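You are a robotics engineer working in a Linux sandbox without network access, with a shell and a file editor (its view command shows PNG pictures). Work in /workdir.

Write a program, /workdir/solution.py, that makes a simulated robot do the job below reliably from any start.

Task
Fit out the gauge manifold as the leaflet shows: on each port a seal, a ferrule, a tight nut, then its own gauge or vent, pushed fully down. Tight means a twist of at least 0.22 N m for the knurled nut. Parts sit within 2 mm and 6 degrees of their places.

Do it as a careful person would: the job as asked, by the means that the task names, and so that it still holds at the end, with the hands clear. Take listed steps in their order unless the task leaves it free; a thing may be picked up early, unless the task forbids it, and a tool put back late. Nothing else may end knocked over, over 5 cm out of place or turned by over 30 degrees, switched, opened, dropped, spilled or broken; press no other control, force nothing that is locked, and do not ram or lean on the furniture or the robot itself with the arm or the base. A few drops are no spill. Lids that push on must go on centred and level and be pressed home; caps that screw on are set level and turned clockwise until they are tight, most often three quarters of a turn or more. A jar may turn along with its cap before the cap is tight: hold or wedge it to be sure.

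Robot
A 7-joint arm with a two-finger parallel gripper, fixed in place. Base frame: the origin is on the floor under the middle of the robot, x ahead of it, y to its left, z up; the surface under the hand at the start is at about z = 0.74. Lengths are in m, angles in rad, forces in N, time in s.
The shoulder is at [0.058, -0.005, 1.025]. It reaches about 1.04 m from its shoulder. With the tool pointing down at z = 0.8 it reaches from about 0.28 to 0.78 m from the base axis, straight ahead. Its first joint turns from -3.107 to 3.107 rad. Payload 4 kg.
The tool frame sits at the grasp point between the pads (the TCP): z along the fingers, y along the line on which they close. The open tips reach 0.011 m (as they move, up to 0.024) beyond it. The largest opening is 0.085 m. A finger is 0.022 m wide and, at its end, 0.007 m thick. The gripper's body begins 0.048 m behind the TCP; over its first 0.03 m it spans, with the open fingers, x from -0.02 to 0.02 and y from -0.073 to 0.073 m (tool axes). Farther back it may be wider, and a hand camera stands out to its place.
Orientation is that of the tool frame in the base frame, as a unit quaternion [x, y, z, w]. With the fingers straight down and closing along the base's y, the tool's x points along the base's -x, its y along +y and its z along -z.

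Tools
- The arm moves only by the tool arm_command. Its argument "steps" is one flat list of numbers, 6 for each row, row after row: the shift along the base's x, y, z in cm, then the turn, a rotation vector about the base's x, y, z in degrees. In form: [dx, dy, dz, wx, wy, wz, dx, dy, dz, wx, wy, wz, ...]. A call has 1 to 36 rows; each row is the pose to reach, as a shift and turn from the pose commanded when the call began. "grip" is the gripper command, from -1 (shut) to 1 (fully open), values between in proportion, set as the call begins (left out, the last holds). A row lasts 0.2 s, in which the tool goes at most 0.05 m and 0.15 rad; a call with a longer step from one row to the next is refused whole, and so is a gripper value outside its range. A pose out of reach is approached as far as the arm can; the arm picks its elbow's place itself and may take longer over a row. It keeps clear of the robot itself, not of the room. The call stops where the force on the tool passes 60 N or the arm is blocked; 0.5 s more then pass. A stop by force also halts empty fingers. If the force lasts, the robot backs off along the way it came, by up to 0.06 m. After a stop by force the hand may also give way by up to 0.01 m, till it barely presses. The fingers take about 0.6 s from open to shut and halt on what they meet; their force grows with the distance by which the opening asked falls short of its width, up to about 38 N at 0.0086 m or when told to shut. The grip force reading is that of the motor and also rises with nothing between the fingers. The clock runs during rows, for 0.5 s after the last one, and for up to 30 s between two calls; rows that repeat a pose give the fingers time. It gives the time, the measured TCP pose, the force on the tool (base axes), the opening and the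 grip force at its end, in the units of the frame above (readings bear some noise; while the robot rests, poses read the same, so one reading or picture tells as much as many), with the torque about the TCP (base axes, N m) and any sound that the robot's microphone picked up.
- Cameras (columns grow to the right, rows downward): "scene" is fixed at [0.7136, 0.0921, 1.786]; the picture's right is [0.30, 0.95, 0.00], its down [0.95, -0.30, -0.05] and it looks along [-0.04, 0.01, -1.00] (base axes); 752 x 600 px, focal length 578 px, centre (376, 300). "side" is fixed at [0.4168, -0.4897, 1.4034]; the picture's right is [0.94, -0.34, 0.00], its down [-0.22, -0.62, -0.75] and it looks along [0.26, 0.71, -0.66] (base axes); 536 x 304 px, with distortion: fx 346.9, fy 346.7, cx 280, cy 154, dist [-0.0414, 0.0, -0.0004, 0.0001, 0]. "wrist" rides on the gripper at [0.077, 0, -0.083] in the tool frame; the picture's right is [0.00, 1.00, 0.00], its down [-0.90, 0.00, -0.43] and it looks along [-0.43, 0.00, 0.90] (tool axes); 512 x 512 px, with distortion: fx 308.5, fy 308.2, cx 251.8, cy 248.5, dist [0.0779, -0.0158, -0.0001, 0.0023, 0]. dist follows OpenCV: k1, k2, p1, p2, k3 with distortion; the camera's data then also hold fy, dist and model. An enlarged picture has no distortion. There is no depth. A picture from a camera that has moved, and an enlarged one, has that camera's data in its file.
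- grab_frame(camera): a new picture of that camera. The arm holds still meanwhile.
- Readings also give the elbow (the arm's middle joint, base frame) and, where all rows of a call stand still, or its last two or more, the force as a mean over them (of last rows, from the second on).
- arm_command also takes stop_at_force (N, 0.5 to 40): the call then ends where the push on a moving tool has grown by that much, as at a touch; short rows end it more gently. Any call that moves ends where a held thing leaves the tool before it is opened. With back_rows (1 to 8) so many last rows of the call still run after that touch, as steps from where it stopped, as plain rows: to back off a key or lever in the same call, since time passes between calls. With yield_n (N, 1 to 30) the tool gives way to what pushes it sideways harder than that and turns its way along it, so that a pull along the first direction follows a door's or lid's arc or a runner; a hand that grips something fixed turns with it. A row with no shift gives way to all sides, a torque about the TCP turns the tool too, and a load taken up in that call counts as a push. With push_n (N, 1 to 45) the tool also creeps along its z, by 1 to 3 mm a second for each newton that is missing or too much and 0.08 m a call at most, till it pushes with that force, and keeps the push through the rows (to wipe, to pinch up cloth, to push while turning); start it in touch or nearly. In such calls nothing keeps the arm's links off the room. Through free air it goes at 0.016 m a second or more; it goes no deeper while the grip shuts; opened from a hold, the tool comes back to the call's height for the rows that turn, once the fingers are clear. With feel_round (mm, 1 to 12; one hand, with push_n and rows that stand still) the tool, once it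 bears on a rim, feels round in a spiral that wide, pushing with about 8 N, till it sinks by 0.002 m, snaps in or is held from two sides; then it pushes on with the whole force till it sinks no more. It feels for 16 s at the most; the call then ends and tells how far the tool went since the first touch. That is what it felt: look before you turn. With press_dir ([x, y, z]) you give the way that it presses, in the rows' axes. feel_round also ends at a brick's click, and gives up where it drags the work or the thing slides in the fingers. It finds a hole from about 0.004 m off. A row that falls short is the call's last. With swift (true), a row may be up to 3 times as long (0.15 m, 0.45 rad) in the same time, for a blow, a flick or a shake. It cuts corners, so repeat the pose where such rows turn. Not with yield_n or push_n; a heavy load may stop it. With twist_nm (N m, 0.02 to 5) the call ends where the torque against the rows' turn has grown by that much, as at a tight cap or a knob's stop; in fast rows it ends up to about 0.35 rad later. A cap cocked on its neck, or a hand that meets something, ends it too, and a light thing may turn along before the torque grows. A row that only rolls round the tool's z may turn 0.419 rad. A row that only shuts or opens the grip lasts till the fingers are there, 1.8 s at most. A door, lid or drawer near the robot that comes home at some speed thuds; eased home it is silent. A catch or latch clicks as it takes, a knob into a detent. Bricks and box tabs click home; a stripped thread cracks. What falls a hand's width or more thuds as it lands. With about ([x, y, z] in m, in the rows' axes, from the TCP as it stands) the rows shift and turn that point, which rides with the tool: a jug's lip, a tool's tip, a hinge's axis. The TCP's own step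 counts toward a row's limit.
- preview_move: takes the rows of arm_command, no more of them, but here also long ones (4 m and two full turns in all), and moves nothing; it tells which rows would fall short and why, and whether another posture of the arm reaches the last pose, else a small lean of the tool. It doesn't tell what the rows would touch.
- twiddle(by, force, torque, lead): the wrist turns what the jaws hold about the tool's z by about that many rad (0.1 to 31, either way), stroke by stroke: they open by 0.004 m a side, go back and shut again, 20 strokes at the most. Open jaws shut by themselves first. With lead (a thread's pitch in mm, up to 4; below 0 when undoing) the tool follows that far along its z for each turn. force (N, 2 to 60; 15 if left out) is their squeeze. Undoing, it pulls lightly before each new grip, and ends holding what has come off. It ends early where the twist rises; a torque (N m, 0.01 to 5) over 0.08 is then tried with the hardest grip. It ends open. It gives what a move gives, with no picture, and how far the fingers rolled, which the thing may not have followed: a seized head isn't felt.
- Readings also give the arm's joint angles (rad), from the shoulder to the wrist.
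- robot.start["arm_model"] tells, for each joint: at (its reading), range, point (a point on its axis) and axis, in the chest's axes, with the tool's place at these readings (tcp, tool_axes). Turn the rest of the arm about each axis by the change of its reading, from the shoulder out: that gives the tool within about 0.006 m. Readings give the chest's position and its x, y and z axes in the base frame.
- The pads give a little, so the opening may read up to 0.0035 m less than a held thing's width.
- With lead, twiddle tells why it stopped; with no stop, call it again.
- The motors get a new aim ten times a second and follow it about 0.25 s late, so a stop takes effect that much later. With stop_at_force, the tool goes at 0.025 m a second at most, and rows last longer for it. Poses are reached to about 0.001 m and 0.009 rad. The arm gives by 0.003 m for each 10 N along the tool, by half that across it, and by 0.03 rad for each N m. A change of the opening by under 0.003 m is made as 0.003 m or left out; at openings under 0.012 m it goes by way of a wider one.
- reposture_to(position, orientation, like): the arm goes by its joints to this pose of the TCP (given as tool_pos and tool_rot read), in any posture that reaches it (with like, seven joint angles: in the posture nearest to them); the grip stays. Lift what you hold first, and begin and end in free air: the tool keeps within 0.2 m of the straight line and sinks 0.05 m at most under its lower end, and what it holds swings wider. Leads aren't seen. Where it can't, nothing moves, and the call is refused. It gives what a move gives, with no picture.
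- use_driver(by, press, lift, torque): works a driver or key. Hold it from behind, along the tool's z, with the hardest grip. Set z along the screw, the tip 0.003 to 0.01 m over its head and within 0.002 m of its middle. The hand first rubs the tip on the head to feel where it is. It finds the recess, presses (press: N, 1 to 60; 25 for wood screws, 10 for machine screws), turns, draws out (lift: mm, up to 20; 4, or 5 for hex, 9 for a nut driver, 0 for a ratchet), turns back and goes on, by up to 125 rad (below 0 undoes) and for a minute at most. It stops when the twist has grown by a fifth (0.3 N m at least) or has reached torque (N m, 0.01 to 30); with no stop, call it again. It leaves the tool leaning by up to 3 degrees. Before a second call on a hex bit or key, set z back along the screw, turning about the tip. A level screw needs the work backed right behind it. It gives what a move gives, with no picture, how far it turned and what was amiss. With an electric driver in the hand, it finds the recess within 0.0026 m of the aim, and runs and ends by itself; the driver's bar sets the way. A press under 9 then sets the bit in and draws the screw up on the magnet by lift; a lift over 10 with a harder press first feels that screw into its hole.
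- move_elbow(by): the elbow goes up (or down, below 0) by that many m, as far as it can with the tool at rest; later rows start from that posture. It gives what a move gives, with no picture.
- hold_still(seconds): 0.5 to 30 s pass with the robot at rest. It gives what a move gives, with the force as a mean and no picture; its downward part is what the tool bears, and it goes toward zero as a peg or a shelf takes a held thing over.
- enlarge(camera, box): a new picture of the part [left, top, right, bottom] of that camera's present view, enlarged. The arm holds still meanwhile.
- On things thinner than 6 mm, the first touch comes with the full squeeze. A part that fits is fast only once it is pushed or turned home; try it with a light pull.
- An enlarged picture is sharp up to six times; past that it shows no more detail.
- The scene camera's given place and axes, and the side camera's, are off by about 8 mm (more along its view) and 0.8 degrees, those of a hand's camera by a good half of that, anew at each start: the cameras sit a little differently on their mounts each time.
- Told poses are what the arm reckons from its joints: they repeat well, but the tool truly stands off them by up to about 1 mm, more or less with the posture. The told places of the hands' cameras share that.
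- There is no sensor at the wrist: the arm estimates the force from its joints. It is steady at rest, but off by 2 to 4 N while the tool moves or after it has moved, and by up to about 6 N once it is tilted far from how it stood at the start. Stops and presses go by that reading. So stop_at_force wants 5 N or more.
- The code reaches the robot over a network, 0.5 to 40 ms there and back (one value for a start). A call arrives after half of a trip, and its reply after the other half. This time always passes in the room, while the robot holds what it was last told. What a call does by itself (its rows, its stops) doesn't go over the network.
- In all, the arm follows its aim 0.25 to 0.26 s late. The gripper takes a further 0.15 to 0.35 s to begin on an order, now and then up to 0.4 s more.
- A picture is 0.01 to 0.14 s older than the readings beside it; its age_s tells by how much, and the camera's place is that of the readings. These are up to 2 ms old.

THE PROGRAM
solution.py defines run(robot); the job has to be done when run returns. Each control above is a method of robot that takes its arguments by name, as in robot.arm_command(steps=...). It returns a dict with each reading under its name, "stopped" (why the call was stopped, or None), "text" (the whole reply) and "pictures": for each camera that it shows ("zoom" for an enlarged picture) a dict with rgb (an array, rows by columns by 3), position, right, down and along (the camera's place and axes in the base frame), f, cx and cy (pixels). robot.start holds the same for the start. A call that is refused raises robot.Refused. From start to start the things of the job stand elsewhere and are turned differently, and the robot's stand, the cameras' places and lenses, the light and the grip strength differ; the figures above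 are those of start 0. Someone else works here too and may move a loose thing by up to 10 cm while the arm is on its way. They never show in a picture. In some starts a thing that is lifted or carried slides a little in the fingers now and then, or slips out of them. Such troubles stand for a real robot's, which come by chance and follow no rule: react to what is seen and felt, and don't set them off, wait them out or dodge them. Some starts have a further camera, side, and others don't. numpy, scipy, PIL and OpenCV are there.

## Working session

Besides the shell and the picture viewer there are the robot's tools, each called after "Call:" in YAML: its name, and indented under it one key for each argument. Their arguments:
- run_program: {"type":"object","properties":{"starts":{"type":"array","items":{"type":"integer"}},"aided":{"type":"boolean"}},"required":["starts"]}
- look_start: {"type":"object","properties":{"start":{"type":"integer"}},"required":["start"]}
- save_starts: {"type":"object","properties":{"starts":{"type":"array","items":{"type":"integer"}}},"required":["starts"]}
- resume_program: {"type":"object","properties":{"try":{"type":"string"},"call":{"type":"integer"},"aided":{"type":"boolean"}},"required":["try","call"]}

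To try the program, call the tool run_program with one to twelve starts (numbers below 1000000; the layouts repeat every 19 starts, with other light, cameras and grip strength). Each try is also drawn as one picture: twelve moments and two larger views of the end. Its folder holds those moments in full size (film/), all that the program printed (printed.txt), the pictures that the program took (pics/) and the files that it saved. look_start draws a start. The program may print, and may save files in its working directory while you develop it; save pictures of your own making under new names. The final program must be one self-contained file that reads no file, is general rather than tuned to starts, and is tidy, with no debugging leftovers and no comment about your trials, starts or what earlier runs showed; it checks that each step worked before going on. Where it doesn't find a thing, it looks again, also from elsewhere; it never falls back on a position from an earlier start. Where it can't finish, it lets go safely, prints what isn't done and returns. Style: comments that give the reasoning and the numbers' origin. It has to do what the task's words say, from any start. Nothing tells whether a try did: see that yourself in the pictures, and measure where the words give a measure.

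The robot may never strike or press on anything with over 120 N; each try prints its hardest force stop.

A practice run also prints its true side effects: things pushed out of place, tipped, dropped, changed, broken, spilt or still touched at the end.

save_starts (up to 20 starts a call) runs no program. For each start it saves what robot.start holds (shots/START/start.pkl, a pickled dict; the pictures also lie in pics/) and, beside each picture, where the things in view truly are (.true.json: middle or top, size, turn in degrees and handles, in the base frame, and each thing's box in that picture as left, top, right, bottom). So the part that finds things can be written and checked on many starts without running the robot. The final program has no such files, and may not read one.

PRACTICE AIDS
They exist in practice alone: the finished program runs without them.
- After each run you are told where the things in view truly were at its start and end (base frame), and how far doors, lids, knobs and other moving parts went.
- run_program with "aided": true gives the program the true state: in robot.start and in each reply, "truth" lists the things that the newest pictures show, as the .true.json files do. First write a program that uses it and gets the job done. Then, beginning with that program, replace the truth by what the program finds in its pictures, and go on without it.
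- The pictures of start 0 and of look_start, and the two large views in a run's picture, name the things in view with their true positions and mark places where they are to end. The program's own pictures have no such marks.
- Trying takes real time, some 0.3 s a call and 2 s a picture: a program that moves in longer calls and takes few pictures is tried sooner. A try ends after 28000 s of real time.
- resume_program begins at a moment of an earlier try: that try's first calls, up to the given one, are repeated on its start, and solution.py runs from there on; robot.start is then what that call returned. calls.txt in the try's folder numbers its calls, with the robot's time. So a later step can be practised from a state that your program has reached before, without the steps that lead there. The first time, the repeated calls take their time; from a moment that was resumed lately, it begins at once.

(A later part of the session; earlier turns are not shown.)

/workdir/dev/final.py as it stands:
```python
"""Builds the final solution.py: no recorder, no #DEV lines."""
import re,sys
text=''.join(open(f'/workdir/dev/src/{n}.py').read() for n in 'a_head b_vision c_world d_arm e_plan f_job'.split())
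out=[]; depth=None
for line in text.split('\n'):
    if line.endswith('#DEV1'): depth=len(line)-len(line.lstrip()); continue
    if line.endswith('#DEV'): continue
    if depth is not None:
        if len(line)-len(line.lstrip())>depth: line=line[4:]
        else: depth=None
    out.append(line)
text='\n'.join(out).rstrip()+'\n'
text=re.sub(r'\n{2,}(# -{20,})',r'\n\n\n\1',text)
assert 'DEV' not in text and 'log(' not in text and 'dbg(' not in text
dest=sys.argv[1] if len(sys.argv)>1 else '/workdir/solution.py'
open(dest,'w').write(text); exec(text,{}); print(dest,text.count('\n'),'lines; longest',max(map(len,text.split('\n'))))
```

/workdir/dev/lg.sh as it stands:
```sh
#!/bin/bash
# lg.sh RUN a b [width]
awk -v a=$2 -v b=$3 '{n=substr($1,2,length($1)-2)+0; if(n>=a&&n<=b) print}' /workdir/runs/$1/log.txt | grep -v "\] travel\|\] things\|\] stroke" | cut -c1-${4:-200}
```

```bash
cd /workdir; dev/lg.sh 094_start241 0 2000 | grep -v "\] port\|\] off\|strays seal \[\]" | awk '/===== seal 0/{f=1} f' | head -30; echo; dev/lg.sh 094_start243 0 2000 | grep -v "\] descend\|measure\|\] hold\|\] port\|\] off\|strays seal \[\]" | head -90
```

```text
[152] ===== seal 0
[156] strays seal [(array([0.819 , 0.225 , 0.7399]), -73, np.False_)]
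[156] righting seal [0.819  0.225  0.7399] steep False flip False rise 2 [-0.007  0.     0.   ] tilt 20 0 seat [0.4857 0.3403 0.7409] 3.838
[156] righting seal [0.819  0.225  0.7399] steep False flip False rise 2 [-0.007  0.     0.   ] tilt 20 0 seat [0.4849 0.0203 0.7409] 4.026
[156] righting seal [0.819  0.225  0.7399] steep False flip False rise 4 [-0.007  0.     0.   ] tilt 20 0 seat [0.4857 0.3403 0.7409] 4.838
[156] righting seal [0.819  0.225  0.7399] steep False flip False rise 4 [-0.007  0.     0.   ] tilt 20 0 seat [0.4849 0.0203 0.7409] 5.026
[159] descend [0.3113 0.3793 2.6152] [-2.8 -0.5  3.7] 
[160] pinch FAILED 0
[161] pinch 0.0361 0 [-2.  -1.9  1.1]
[164] strays seal [(array([0.8211, 0.2276, 0.7399]), -164, np.False_)]
[164] righting seal [0.8211 0.2276 0.7399] steep False flip False rise 0 [-0.007  0.     0.   ] tilt 40 0 seat [0.4857 0.3403 0.7409] 6.019
[164] righting seal [0.8211 0.2276 0.7399] steep False flip False rise 2 [-0.007  0.     0.   ] tilt 20 0 seat [0.4857 0.3403 0.7409] 4.611
[164] righting seal [0.8211 0.2276 0.7399] steep False flip False rise 2 [-0.007  0.     0.   ] tilt 20 0 seat [0.4849 0.0203 0.7409] 4.8
[164] righting seal [0.8211 0.2276 0.7399] steep False flip False rise 4 [-0.007  0.     0.   ] tilt 20 0 seat [0.4857 0.3403 0.7409] 5.611
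[164] righting seal [0.8211 0.2276 0.7399] steep False flip False rise 4 [-0.007  0.     0.   ] tilt 20 0 seat [0.4849 0.0203 0.7409] 5.8
[164] righting seal [0.8211 0.2276 0.7399] steep False flip False rise 6 [-0.007  0.     0.   ] tilt 20 0 seat [0.4857 0.3403 0.7409] 6.611
[164] righting seal [0.8211 0.2276 0.7399] steep False flip False rise 6 [-0.007  0.     0.   ] tilt 20 0 seat [0.4849 0.0203 0.7409] 6.8
[164] drag [0.8156 0.2182 0.7643] [-0.0125 -0.0217  0.    ] -0.4023 [ 4.4952  8.5462 60.     45.      0.    ]
[167] descend [-0.2221 -0.234   2.0146] [-3.1  1.   1.7] 
[168] dragged [-0.1221  0.6166  2.2146] [-2.7, 3.1, 3.3] None
[175] strays seal [(array([0.812 , 0.2191, 0.7399]), -119, np.False_)]
[175] righting seal [0.812  0.2191 0.7399] steep False flip False rise 2 [-0. -0.  0.] tilt 20 0 seat [0.4857 0.3403 0.7409] 2.813
[175] righting seal [0.812  0.2191 0.7399] steep False flip False rise 2 [-0. -0.  0.] tilt 20 0 seat [0.4849 0.0203 0.7409] 3.002
[175] righting seal [0.812  0.2191 0.7399] steep False flip False rise 2 [-0.    -0.007  0.   ] tilt 20 0 seat [0.4857 0.3403 0.7409] 3.662
[175] righting seal [0.812  0.2191 0.7399] steep False flip False rise 2 [-0.    -0.007  0.   ] tilt 20 0 seat [0.4849 0.0203 0.7409] 3.851
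[175] righting seal [0.812  0.2191 0.7399] steep False flip False rise 4 [-0. -0.  0.] tilt 20 0 seat [0.4857 0.3403 0.7409] 3.814
[175] righting seal [0.812  0.2191 0.7399] steep False flip False rise 4 [-0. -0.  0.] tilt 20 0 seat [0.4849 0.0203 0.7409] 4.002
[178] descend [ 0.0738 -0.4141  2.7152] [-3.2 -1.5  3.5] 
[179] pinch 0.0129 41.2 [-4.3 -1.7  7.6]
[181] STOP [-0.0224 -0.7858 -0.6848] 11 [ 1.05  0.61  0.25  1.62  0.26  0.81 -1.37] [ 0.9   0.61  0.    1.61  0.45  0.85 -1.53] [-2.0, -2.3, 2.2] stopped in row 11: the held thing left the tool; the c

[24] touch 0.1619
[24] cal [  -1.55    0.14    4.89    3.97    0.98    6.01  685.14  109.49  740.17 1569.9 ] miss [-0.  -0.  -0.   0.   0.   0.  -0.   0.   0.1  0.  -0.   0.  -0.1  0.1 -0.1  0.   0.1 -0.2  0.1 -0.2 -0.
[27] ridges [(81, 0.01), (171, 2.05)]
[31] rack 1.164 [0.694  0.4084 0.7402]
[31] leaflet 0.833 [0.8229 0.0183 0.7402] -93.05
[39] glimpse vent fitting [0.4955 0.4223 0.7862]
[41] search [] []
[41] ===== seal 3
[41] plan seal [ 0.6768 -0.1319  0.7572] tilt 0 higher 0 room 9.538 25.57 cost 0.3597
[43] plan seal [ 0.678  -0.1319  0.7572] tilt 0 higher 0 room 9.537 25.57 cost 0.1432
[48] grip 0.018 2.4 [-0.4  0.6  1.1]
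[50] TEST DROP seal 0.7416 [0.7036 0.1354 0.8977]
[53] TROUBLE test drop
[58] seal 0 0
[58] inspect seal None
[91] strays seal [(array([0.7291, 0.0282, 0.7425]), -89, np.False_)]
[91] strays seal [(array([0.7289, 0.028 , 0.7414]), -89, np.False_)]
[98] strays seal [(array([0.728 , 0.0275, 0.7402]), 165, np.False_)]
[98] search [] [('seal', array([0.728 , 0.0275, 0.7422]))]
[100] strays seal [(array([0.7281, 0.0281, 0.7402]), -178, np.False_)]
[100] righting seal [0.7281 0.0281 0.7402] steep False flip False rise 12 [0.    0.007 0.   ] tilt 0 0 seat [0.4852 0.1497 0.7412] 9.845
[100] righting seal [0.7281 0.0281 0.7402] steep False flip False rise 12 [0.    0.007 0.   ] tilt 0 0 seat [0.4853 0.2297 0.7412] 9.784
[100] righting seal [0.7281 0.0281 0.7402] steep False flip False rise 14 [0. 0. 0.] tilt 0 0 seat [0.4852 0.1497 0.7412] 9.552
[100] righting seal [0.7281 0.0281 0.7402] steep False flip False rise 14 [0. 0. 0.] tilt 0 0 seat [0.4853 0.2297 0.7412] 9.491
[100] righting seal [0.7281 0.0281 0.7402] steep False flip False rise 14 [0.    0.007 0.   ] tilt 0 0 seat [0.4852 0.1497 0.7412] 9.975
[100] righting seal [0.7281 0.0281 0.7402] steep False flip False rise 14 [0.    0.007 0.   ] tilt 0 0 seat [0.4853 0.2297 0.7412] 9.915
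[104] pinch FAILED 0
[105] pinch 0.036 0.3 [-0.3  0.2  0.6]
[108] strays seal [(array([0.728 , 0.0434, 0.7402]), -133, np.False_)]
[108] righting seal [0.728  0.0434 0.7402] steep False flip False rise 6 [0. 0. 0.] tilt 0 0 seat [0.4852 0.1497 0.7412] 5.842
[108] righting seal [0.728  0.0434 0.7402] steep False flip False rise 6 [0. 0. 0.] tilt 0 0 seat [0.4853 0.2297 0.7412] 5.782
[108] righting seal [0.728  0.0434 0.7402] steep False flip False rise 6 [0.0035 0.0061 0.    ] tilt 0 0 seat [0.4852 0.1497 0.7412] 6.844
[108] righting seal [0.728  0.0434 0.7402] steep False flip False rise 6 [0.0035 0.0061 0.    ] tilt 0 0 seat [0.4853 0.2297 0.7412] 6.784
[108] righting seal [0.728  0.0434 0.7402] steep False flip False rise 8 [0. 0. 0.] tilt 0 0 seat [0.4852 0.1497 0.7412] 6.459
[108] righting seal [0.728  0.0434 0.7402] steep False flip False rise 8 [0. 0. 0.] tilt 0 0 seat [0.4853 0.2297 0.7412] 6.401
[108] righting seal [0.728  0.0434 0.7402] steep False flip False rise 8 [0.0035 0.0061 0.    ] tilt 0 0 seat [0.4852 0.1497 0.7412] 6.975
[108] righting seal [0.728  0.0434 0.7402] steep False flip False rise 8 [0.0035 0.0061 0.    ] tilt 0 0 seat [0.4853 0.2297 0.7412] 6.914
[108] righting seal [0.728  0.0434 0.7402] steep False flip False rise 10 [0. 0. 0.] tilt 0 0 seat [0.4852 0.1497 0.7412] 7.459
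[108] righting seal [0.728  0.0434 0.7402] steep False flip False rise 10 [0. 0. 0.] tilt 0 0 seat [0.4853 0.2297 0.7412] 7.401
[112] pinch FAILED 0
[113] pinch 0.036 0.2 [1.8 1.4 1.6]
[116] strays seal [(array([0.7277, 0.0436, 0.7402]), -87, np.False_)]
[116] righting seal [0.7277 0.0436 0.7402] steep False flip False rise 6 [0. 0. 0.] tilt 0 0 seat [0.4852 0.1497 0.7412] 5.843
[116] righting seal [0.7277 0.0436 0.7402] steep False flip False rise 6 [0. 0. 0.] tilt 0 0 seat [0.4853 0.2297 0.7412] 5.783
[116] righting seal [0.7277 0.0436 0.7402] steep False flip False rise 6 [0.0035 0.0061 0.    ] tilt 0 0 seat [0.4852 0.1497 0.7412] 6.845
[116] righting seal [0.7277 0.0436 0.7402] steep False flip False rise 6 [0.0035 0.0061 0.    ] tilt 0 0 seat [0.4853 0.2297 0.7412] 6.784
[116] righting seal [0.7277 0.0436 0.7402] steep False flip False rise 8 [0. 0. 0.] tilt 0 0 seat [0.4852 0.1497 0.7412] 6.4
[116] righting seal [0.7277 0.0436 0.7402] steep False flip False rise 8 [0. 0. 0.] tilt 0 0 seat [0.4853 0.2297 0.7412] 6.34
[116] righting seal [0.7277 0.0436 0.7402] steep False flip False rise 8 [0.0035 0.0061 0.    ] tilt 0 0 seat [0.4852 0.1497 0.7412] 6.975
[116] righting seal [0.7277 0.0436 0.7402] steep False flip False rise 8 [0.0035 0.0061 0.    ] tilt 0 0 seat [0.4853 0.2297 0.7412] 6.915
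[116] righting seal [0.7277 0.0436 0.7402] steep False flip False rise 10 [0. 0. 0.] tilt 0 0 seat [0.4852 0.1497 0.7412] 7.4
[116] righting seal [0.7277 0.0436 0.7402] steep False flip False rise 10 [0. 0. 0.] tilt 0 0 seat [0.4853 0.2297 0.7412] 7.34
[120] pinch FAILED 0
[121] pinch 0.036 0 [-1.2  0.1 -0.2]
[124] strays seal [(array([0.728 , 0.0438, 0.7402]), -176, np.False_)]
[124] righting seal [0.728  0.0438 0.7402] steep False flip False rise 6 [0. 0. 0.] tilt 0 0 seat [0.4852 0.1497 0.7412] 5.843
[124] righting seal [0.728  0.0438 0.7402] steep False flip False rise 6 [0. 0. 0.] tilt 0 0 seat [0.4853 0.2297 0.7412] 5.783
[124] righting seal [0.728  0.0438 0.7402] steep False flip False rise 6 [0.0035 0.0061 0.    ] tilt 0 0 seat [0.4852 0.1497 0.7412] 6.845
[124] righting seal [0.728  0.0438 0.7402] steep False flip False rise 6 [0.0035 0.0061 0.    ] tilt 0 0 seat [0.4853 0.2297 0.7412] 6.784
[124] righting seal [0.728  0.0438 0.7402] steep False flip False rise 8 [0. 0. 0.] tilt 0 0 seat [0.4852 0.1497 0.7412] 6.323
[124] righting seal [0.728  0.0438 0.7402] steep False flip False rise 8 [0. 0. 0.] tilt 0 0 seat [0.4853 0.2297 0.7412] 6.263
[124] righting seal [0.728  0.0438 0.7402] steep False flip False rise 8 [0.0035 0.0061 0.    ] tilt 0 0 seat [0.4852 0.1497 0.7412] 6.975
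[124] righting seal [0.728  0.0438 0.7402] steep False flip False rise 8 [0.0035 0.0061 0.    ] tilt 0 0 seat [0.4853 0.2297 0.7412] 6.915
[124] righting seal [0.728  0.0438 0.7402] steep False flip False rise 10 [0. 0. 0.] tilt 0 0 seat [0.4852 0.1497 0.7412] 7.323
[124] righting seal [0.728  0.0438 0.7402] steep False flip False rise 10 [0. 0. 0.] tilt 0 0 seat [0.4853 0.2297 0.7412] 7.263
[128] pinch FAILED 0
[129] pinch 0.036 0.1 [-0.7  0.   0. ]
[132] strays seal [(array([0.7278, 0.0439, 0.7402]), -132, np.False_)]
[132] righting seal [0.7278 0.0439 0.7402] steep False flip False rise 6 [0. 0. 0.] tilt 0 0 seat [0.4852 0.1497 0.7412] 5.846
[132] righting seal [0.7278 0.0439 0.7402] steep False flip False rise 6 [0. 0. 0.] tilt 0 0 seat [0.4853 0.2297 0.7412] 5.788
[132] righting seal [0.7278 0.0439 0.7402] steep False flip False rise 6 [0.0035 0.0061 0.    ] tilt 0 0 seat [0.4852 0.1497 0.7412] 6.841
[132] righting seal [0.7278 0.0439 0.7402] steep False flip False rise 6 [0.0035 0.0061 0.    ] tilt 0 0 seat [0.4853 0.2297 0.7412] 6.781
[132] righting seal [0.7278 0.0439 0.7402] steep False flip False rise 8 [0. 0. 0.] tilt 0 0 seat [0.4852 0.1497 0.7412] 6.149
[132] righting seal [0.7278 0.0439 0.7402] steep False flip False rise 8 [0. 0. 0.] tilt 0 0 seat [0.4853 0.2297 0.7412] 6.091
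[132] righting seal [0.7278 0.0439 0.7402] steep False flip False rise 8 [0.0035 0.0061 0.    ] tilt 0 0 seat [0.4852 0.1497 0.7412] 6.972
[132] righting seal [0.7278 0.0439 0.7402] steep False flip False rise 8 [0.0035 0.0061 0.    ] tilt 0 0 seat [0.4853 0.2297 0.7412] 6.911
[132] righting seal [0.7278 0.0439 0.7402] steep False flip False rise 10 [0. 0. 0.] tilt 0 0 seat [0.4852 0.1497 0.7412] 7.149
[132] righting seal [0.7278 0.0439 0.7402] steep False flip False rise 10 [0. 0. 0.] tilt 0 0 seat [0.4853 0.2297 0.7412] 7.091
[136] pinch FAILED 0
[137] pinch 0.036 0.1 [ 0.3 -0.6 -1.4]
[140] strays seal [(array([0.728 , 0.0438, 0.7402]), -132, np.False_)]
[140] righting seal [0.728  0.0438 0.7402] steep False flip False rise 6 [0. 0. 0.] tilt 0 0 seat [0.4852 0.1497 0.7412] 5.84
[140] righting seal [0.728  0.0438 0.7402] steep False flip False rise 6 [0. 0. 0.] tilt 0 0 seat [0.4853 0.2297 0.7412] 5.779
[140] righting seal [0.728  0.0438 0.7402] steep False flip False rise 6 [0.0035 0.0061 0.    ] tilt 0 0 seat [0.4852 0.1497 0.7412] 6.841
[140] righting seal [0.728  0.0438 0.7402] steep False flip False rise 6 [0.0035 0.0061 0.    ] tilt 0 0 seat [0.4853 0.2297 0.7412] 6.781
[140] righting seal [0.728  0.0438 0.7402] steep False flip False rise 8 [0. 0. 0.] tilt 0 0 seat [0.4852 0.1497 0.7412] 6.154
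[140] righting seal [0.728  0.0438 0.7402] steep False flip False rise 8 [0. 0. 0.] tilt 0 0 seat [0.4853 0.2297 0.7412] 6.096
[140] righting seal [0.728  0.0438 0.7402] steep False flip False rise 8 [0.0035 0.0061 0.    ] tilt 0 0 seat [0.4852 0.1497 0.7412] 6.972
[140] righting seal [0.728  0.0438 0.7402] steep False flip False rise 8 [0.0035 0.0061 0.    ] tilt 0 0 seat [0.4853 0.2297 0.7412] 6.911
[140] righting seal [0.728  0.0438 0.7402] steep False flip False rise 10 [0. 0. 0.] tilt 0 0 seat [0.4852 0.1497 0.7412] 7.154
```

```bash
cd /workdir && cat dev/t50.py; python3 dev/t50.py 094; python3 dev/t50.py 092
```

```text
import sys; sys.path.insert(0,'dev')
from drops import *
from scipy.spatial.transform import Rotation
for f in sorted(g for a in sys.argv[1:] for g in glob.glob(f'runs/{a}*/log.txt')):
    run=f.split('/')[1]; R=light(run); g=None
    for l in open(f):
        m=re.match(r'\[(\d+)\] (\w+)',l)
        if not m: continue
        n=int(m[1])
        if m[2]=='plan': plan=l.strip()
        if m[2]=='descend': dl=l.strip()
        if m[2]=='grip': g=n; gd=dl
        if m[2]=='TROUBLE' and ('slipped' in l or 'left the' in l or 'missed' in l):
            print(run,plan[:75],'|',gd[:75])
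            for j in range(g-2,min(n+3,len(R))):
                o=R[j][2]
                if 'width' not in o: continue
                p=np.array(o['tool_pos']); Rm=Rotation.from_quat(o['tool_rot']).as_matrix()
                T=sorted([t for t in o.get('truth') or [] if t['name']=='rubber seal'],key=lambda t:np.linalg.norm((p-t['centre'])[:2]))[:1]
                print('   ',j,p,o['width'],o['gripper_force'],(o['stopped'] or '')[:18],[(t['centre'],((t['centre']-p)@Rm*1000).round(1).tolist(),t['tilt']) for t in T])
094_start241 [137] plan seal [0.7376 0.2109 0.7419] tilt 0 higher 0 room 0.9792 25.57 co | [140] descend [ 0.0124 -0.2972 -0.3575] [-1.3 -1.1  0.3]
    140 [0.737 0.21  0.762] 0.0365 0.0  [([0.737, 0.211, 0.742], [-0.0, -0.7, 20.5], 180)]
    141 [0.738 0.211 0.764] 0.0125 34.9  [([0.737, 0.211, 0.742], [-0.7, -0.4, 21.8], 178)]
    142 [0.726 0.207 0.889] 0.0125 35.0  [([0.725, 0.208, 0.867], [-0.7, -0.7, 22.1], 178)]
    143 [0.645 0.119 0.9  ] 0.0125 35.0  [([0.645, 0.12, 0.878], [-0.1, -0.5, 22.1], 178)]
    146 [0.686 0.119 0.863] 0.0125 35.0  [([0.685, 0.119, 0.841], [-0.6, -0.0, 22.0], 178)]
    147 [0.686 0.119 0.841] 0.0125 34.5  [([0.685, 0.12, 0.819], [-0.7, -0.8, 21.7], 178)]
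    148 [0.686 0.119 0.841] 0.0156 0.0  [([0.685, 0.12, 0.811], [-0.7, -0.9, 29.7], 180)]
    149 [0.686 0.119 0.841] 0.0357 0.1  [([0.685, 0.12, 0.811], [-0.7, -0.9, 29.7], 180)]
    150 [0.686 0.119 0.9  ] 0.0357 0.1  [([0.685, 0.12, 0.811], [-0.8, -1.5, 89.5], 180)]
    151 [0.659 0.115 0.898] 0.0357 0.2  [([0.685, 0.12, 0.811], [-5.4, -0.5, 90.7], 180)]
    153 [0.761 0.208 0.973] 0.0357 0.1  [([0.819, 0.225, 0.742], [-31.1, 0.6, 236.5], 0)]
    155 [0.794 0.217 0.891] 0.0357 0.0  [([0.819, 0.225, 0.742], [-26.7, -0.1, 148.8], 0)]
    157 [0.793 0.222 0.891] 0.0357 0.0  [([0.819, 0.225, 0.742], [-27.0, 1.0, 149.3], 0)]
    158 [0.81  0.225 0.788] 0.0357 0.0  [([0.819, 0.225, 0.742], [-7.5, 0.7, 45.8], 0)]
    159 [0.811 0.225 0.765] 0.0357 0.7  [([0.819, 0.225, 0.742], [-0.4, 1.1, 24.3], 0)]
    160 [0.812 0.226 0.768] 0.0 31.8  [([0.82, 0.228, 0.741], [-1.5, -1.1, 28.3], 2)]
    161 [0.812 0.226 0.768] 0.0361 0.0  [([0.82, 0.228, 0.742], [-1.0, -1.3, 26.9], 0)]
    162 [0.792 0.222 0.888] 0.0361 0.1  [([0.82, 0.228, 0.742], [-23.7, -2.5, 147.3], 0)]
    163 [0.794 0.218 0.89 ] 0.0361 0.0  [([0.82, 0.228, 0.742], [-24.3, -3.1, 148.4], 0)]
    165 [0.794 0.181 0.89 ] 0.0 33.6  [([0.82, 0.228, 0.742], [-66.4, -0.3, 142.5], 0)]
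    166 [0.816 0.218 0.786] 0.0 34.0  [([0.82, 0.228, 0.742], [-23.6, -1.0, 38.5], 0)]
    167 [0.815 0.218 0.764] 0.0 34.2  [([0.82, 0.228, 0.742], [-8.0, -1.1, 23.5], 0)]
    168 [0.803 0.197 0.766] 0.0 31.8  [([0.809, 0.212, 0.751], [0.1, -2.2, 22.1], 57)]
    169 [0.803 0.197 0.889] 0.0 33.6  [([0.812, 0.219, 0.742], [-86.6, -3.4, 120.6], 0)]
    170 [0.751 0.19  0.973] 0.0 33.9  [([0.685, 0.2, 0.811], [-116.6, -27.3, 127.9], 180)]
    172 [0.755 0.203 0.972] 0.0 33.8  [([0.812, 0.219, 0.742], [-31.1, 1.1, 235.8], 0)]
    174 [0.786 0.211 0.89 ] 0.0 33.8  [([0.812, 0.219, 0.742], [-24.8, -0.7, 148.6], 0)]
    176 [0.792 0.219 0.891] 0.0361 0.1  [([0.812, 0.219, 0.742], [-32.7, -0.5, 146.5], 0)]
    177 [0.81  0.219 0.787] 0.0361 0.1  [([0.812, 0.219, 0.742], [-13.9, -0.4, 42.8], 0)]
    178 [0.811 0.219 0.765] 0.0361 0.0  [([0.812, 0.219, 0.742], [-6.7, -0.3, 22.1], 0)]
    179 [0.811 0.219 0.766] 0.0129 41.2  [([0.811, 0.22, 0.742], [-8.4, -0.6, 22.7], 5)]
    180 [0.792 0.219 0.89 ] 0.0125 41.5  [([0.792, 0.22, 0.866], [-8.3, -0.7, 22.6], 3)]
    181 [0.467 0.346 0.89 ] 0.0 33.9 stopped in row 11: [([0.685, 0.28, 0.811], [186.0, -11.3, 153.0], 0)]
    182 [0.467 0.347 0.89 ] 0.0361 0.0  [([0.685, 0.28, 0.811], [186.0, -10.9, 153.1], 0)]
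    183 [0.422 0.308 0.974] 0.0361 0.1  [([0.685, 0.28, 0.811], [106.5, 191.3, 220.2], 0)]
094_start246 [96] plan seal [ 0.6547 -0.1164  0.7581] tilt 0 higher 0 room 9.568 8.117 c | [99] descend [ 0.2429  0.225  -0.455 ] [-1.6  0.1 -0.3]
    99 [ 0.655 -0.117  0.779] 0.0355 0.0  []
    100 [ 0.655 -0.117  0.78 ] 0.0185 2.3  []
    101 [ 0.655 -0.117  0.78 ] 0.0185 1.5  []
    102 [ 0.654 -0.116  0.89 ] 0.0178 0.1  []
    103 [0.685 0.031 0.896] 0.0178 0.0  []
    104 [0.685 0.03  0.896] 0.0455 0.0  []
    105 [0.685 0.03  0.896] 0.0455 0.1  []
    106 [0.685 0.03  0.896] 0.0178 0.1  []
    107 [0.685 0.03  0.896] 0.0355 0.0  []
    108 [0.625 0.028 0.975] 0.0355 0.1  []
    110 [ 0.67  -0.135  0.891] 0.0355 0.1  []
    112 [ 0.701 -0.128  0.892] 0.0355 0.1  []
    113 [ 0.698 -0.145  0.797] 0.0355 0.0  []
    114 [ 0.699 -0.144  0.772] 0.0355 0.0  []
    115 [ 0.7   -0.144  0.773] 0.0126 40.9  []
    116 [ 0.701 -0.128  0.892] 0.0129 40.4  []
    117 [0.526 0.466 0.892] 0.0129 40.6  []
    118 [0.538 0.468 0.819] 0.0 32.8 stopped in row 6:  []
    119 [0.538 0.469 0.82 ] 0.0359 0.2  []
    120 [0.496 0.426 0.975] 0.0359 0.0  []
094_start246 [140] plan seal [0.8122 0.0918 0.7431] tilt 40 higher 0 room 2.899 25.25 co | [143] descend [ 0.0105 -0.3261 -0.3591] [-1.5 -0.6 -0.5]
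    143 [0.809 0.086 0.765] 0.0355 0.1  []
    144 [0.81  0.084 0.768] 0.0033 0.2 stopped in row 1:  [([0.82, 0.091, 0.741], [-9.1, 5.5, 28.0], 174)]
    145 [0.81  0.084 0.768] 0.0363 0.1  [([0.819, 0.091, 0.742], [-9.0, 4.3, 26.5], 179)]
    146 [0.79  0.053 0.892] 0.0363 0.0  []
094_start247 [87] plan seal [ 0.6892 -0.0603  0.7577] tilt 0 higher 0 room 9.568 25.57 c | [90] descend [-0.1344 -0.0374 -0.256 ] [-1.1  2.4  0.8]
    90 [ 0.689 -0.059  0.778] 0.0355 0.0  [([0.69, -0.061, 0.757], [1.9, -0.0, 21.4], 0)]
    91 [ 0.689 -0.059  0.78 ] 0.0181 1.1  [([0.69, -0.061, 0.757], [1.9, 0.2, 22.7], 0)]
    92 [ 0.689 -0.059  0.78 ] 0.0188 1.6  [([0.69, -0.061, 0.757], [2.0, 0.1, 22.7], 0)]
    93 [ 0.689 -0.06   0.889] 0.0177 0.1  [([0.69, -0.06, 0.757], [-0.3, -1.0, 132.1], 0)]
    94 [0.644 0.126 0.901] 0.0177 0.1  [([0.685, 0.199, 0.811], [31.0, -77.3, 90.0], 0)]
    95 [0.644 0.126 0.902] 0.0355 0.2  [([0.685, 0.199, 0.811], [31.5, -77.1, 91.1], 0)]
    96 [0.585 0.114 0.975] 0.0355 0.1  [([0.685, 0.199, 0.811], [45.9, -63.3, 194.8], 0)]
092_start125 [54] plan seal [ 0.6449 -0.1566  0.7572] tilt 0 higher 0 room 9.568 25.57 c | [57] descend [-0.5107  0.3377 -0.3581] [-0.3  0.7 -0.9]
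    57 [ 0.643 -0.157  0.778] 0.0361 0.1  [([0.644, -0.157, 0.757], [1.2, 0.2, 20.8], 0)]
    58 [ 0.643 -0.157  0.778] 0.0167 3.2  [([0.644, -0.157, 0.757], [1.0, 0.3, 21.2], 0)]
    59 [ 0.645 -0.157  0.876] 0.0156 0.1 stopped in row 7:  [([0.647, -0.158, 0.757], [2.5, 0.3, 118.7], 0)]
    60 [ 0.645 -0.157  0.876] 0.0356 0.1  [([0.647, -0.158, 0.757], [2.8, 0.5, 118.6], 0)]
    61 [ 0.586 -0.141  0.973] 0.0356 0.1  [([0.647, -0.158, 0.757], [-22.6, 0.9, 224.2], 0)]
092_start125 [98] plan seal [ 0.6412 -0.2166  0.7572] tilt 0 higher 0 room 9.568 25.57 c | [101] descend [ 0.4986 -0.0155  0.1419] [ 1.1 -2.   1. ]
    101 [ 0.641 -0.217  0.778] 0.0361 0.0  [([0.642, -0.217, 0.757], [0.9, 0.3, 21.3], 0)]
    102 [ 0.641 -0.217  0.779] 0.0167 3.7  [([0.642, -0.217, 0.757], [0.7, 0.2, 21.7], 1)]
    103 [ 0.642 -0.216  0.889] 0.0156 0.1 stopped in row 8:  [([0.64, -0.216, 0.757], [-1.4, -0.4, 131.7], 0)]
    104 [ 0.642 -0.216  0.889] 0.0356 0.0  [([0.64, -0.216, 0.757], [-1.4, -0.3, 131.7], 0)]
    105 [ 0.585 -0.196  0.973] 0.0356 0.1  [([0.64, -0.216, 0.757], [-27.5, 0.3, 222.4], 0)]
092_start204 [52] plan seal [ 0.6334 -0.1272  0.7575] tilt 0 higher 0 room 9.568 25.57 c | [55] descend [ 0.2618 -0.2985  0.4442] [ 1.6 -1.  -1.4]
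    55 [ 0.633 -0.127  0.779] 0.0359 0.1  [([0.63, -0.127, 0.757], [-2.7, -0.2, 21.9], 0)]
    56 [ 0.633 -0.127  0.779] 0.0159 3.6  [([0.63, -0.127, 0.757], [-2.7, -0.2, 22.1], 0)]
    57 [ 0.634 -0.127  0.89 ] 0.0189 0.0  [([0.63, -0.127, 0.757], [-3.7, 0.6, 132.6], 0)]
    58 [0.647 0.021 0.901] 0.0189 0.0  [([0.685, -0.06, 0.811], [40.5, 79.9, 89.9], 0)]
    59 [0.646 0.02  0.901] 0.0356 0.0  [([0.685, -0.06, 0.811], [40.9, 79.1, 89.9], 0)]
    60 [0.586 0.018 0.974] 0.0356 0.1  [([0.685, -0.06, 0.811], [27.9, 81.9, 187.1], 0)]
```

```bash
cd /workdir && grep -h "inspect seal" runs/094_*/log.txt | awk '{print $4,$5,$6}' | sort | uniq -c; python3 dev/final.py && python3 dev/unused.py solution.py; python3 -m pyflakes solution.py; diff solution.py dev/solution_081.py; wc -l solution.py; awk 'length>120' solution.py | wc -l
```

```text
      8 None  
     30 [0. 0. 0.]
/workdir/solution.py 2079 lines; longest 120
unused def run
783,786d782
<     def on_ridge(self, thing):
<         foot = thing.pose.p
<         return thing.shape is SEAL and not thing.askew and self.on_board(foot) and foot[2] > self.table + RIDGE_TOP / 2
< 
1012c1008
<         self.width, self.squeeze, self.time = reply["width"], reply["gripper_force"], reply["time_s"]
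---
>         self.width, self.time = reply["width"], reply["time_s"]
1096c1092
<     """The opening with the fingers shut on the part; they squeeze the rubber seal to a slim oval."""
---
>     """The opening with the part in the fingers. The rubber seal holds only as a slim oval."""
1155c1151
<     on_ridge = bench.on_ridge(thing)
---
>     on_ridge = shape is SEAL and not thing.askew and bench.on_board(at.p) and at.p[2] > bench.table + RIDGE_TOP / 2
1277,1279d1272
< # At this opening the seal's own spring holds it, with 2 N; from 21 mm on it falls out. Squeezed much
< # slimmer than the port's 20 mm bore, it would land on its two ends only, and might roll over.
< SEAL_GRIP = 17.5 * MM
1577,1581c1570
<         # Only where the tips can reach under a seal's foot is its own spring enough to hold it.
<         if self.bench.on_ridge(thing):
<             arm.grip(arm.grip(SEAL_GRIP))   # the gripper misses its aim by up to 2 mm, and would go on in mid-air
<         else:
<             arm.grip(shut_width(shape) - 9 * MM)   # 9 mm short gives the full force
---
>         arm.grip(shut_width(shape) - 9 * MM)   # 9 mm short gives the full force
1592,1594c1581
<         """The pads give by up to 3.5 mm. A seal shows only in the motor's force, which idles at 0.2 N."""
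<         if self.held is SEAL:
<             return self.arm.width > 2 * SEAL.height and self.arm.squeeze > 0.45
---
>         """The pads give by up to 3.5 mm."""
1616,1617c1603
<             stretch = np.array([1, arm.width / (2 * shape.radius), 1])
<             ways = [slide(ahead, 0.4 * MM, 12), slide(across, 0.4 * MM, 3)]
---
>             stretch, ways = np.array([1, 0.47, 1]), [slide(ahead, 0.4 * MM, 12), slide(across, 0.4 * MM, 3)]
1662c1648
<         """The fingers open a little first, and guide the part as it settles.
---
>         """The squeeze is eased off first, so that a seal slides down between the pads, level.
2040,2043c2026,2027
<         for port in reversed(ports):   # the farthest from their board first: no seal then passes over another
<             self.do(SEAL, port)
<         for port in ports:
<             self.do(FERRULE, port)
---
>         for shape, port in itertools.product((SEAL, FERRULE), ports):
>             self.do(shape, port)
2079 solution.py
0
python3.13: No module named pyflakes
```

```bash
cd /workdir && cp solution.py dev/solution_095.py && rm -rf dev/src_095 && cp -r dev/src dev/src_095
```

```text
(no output)
```

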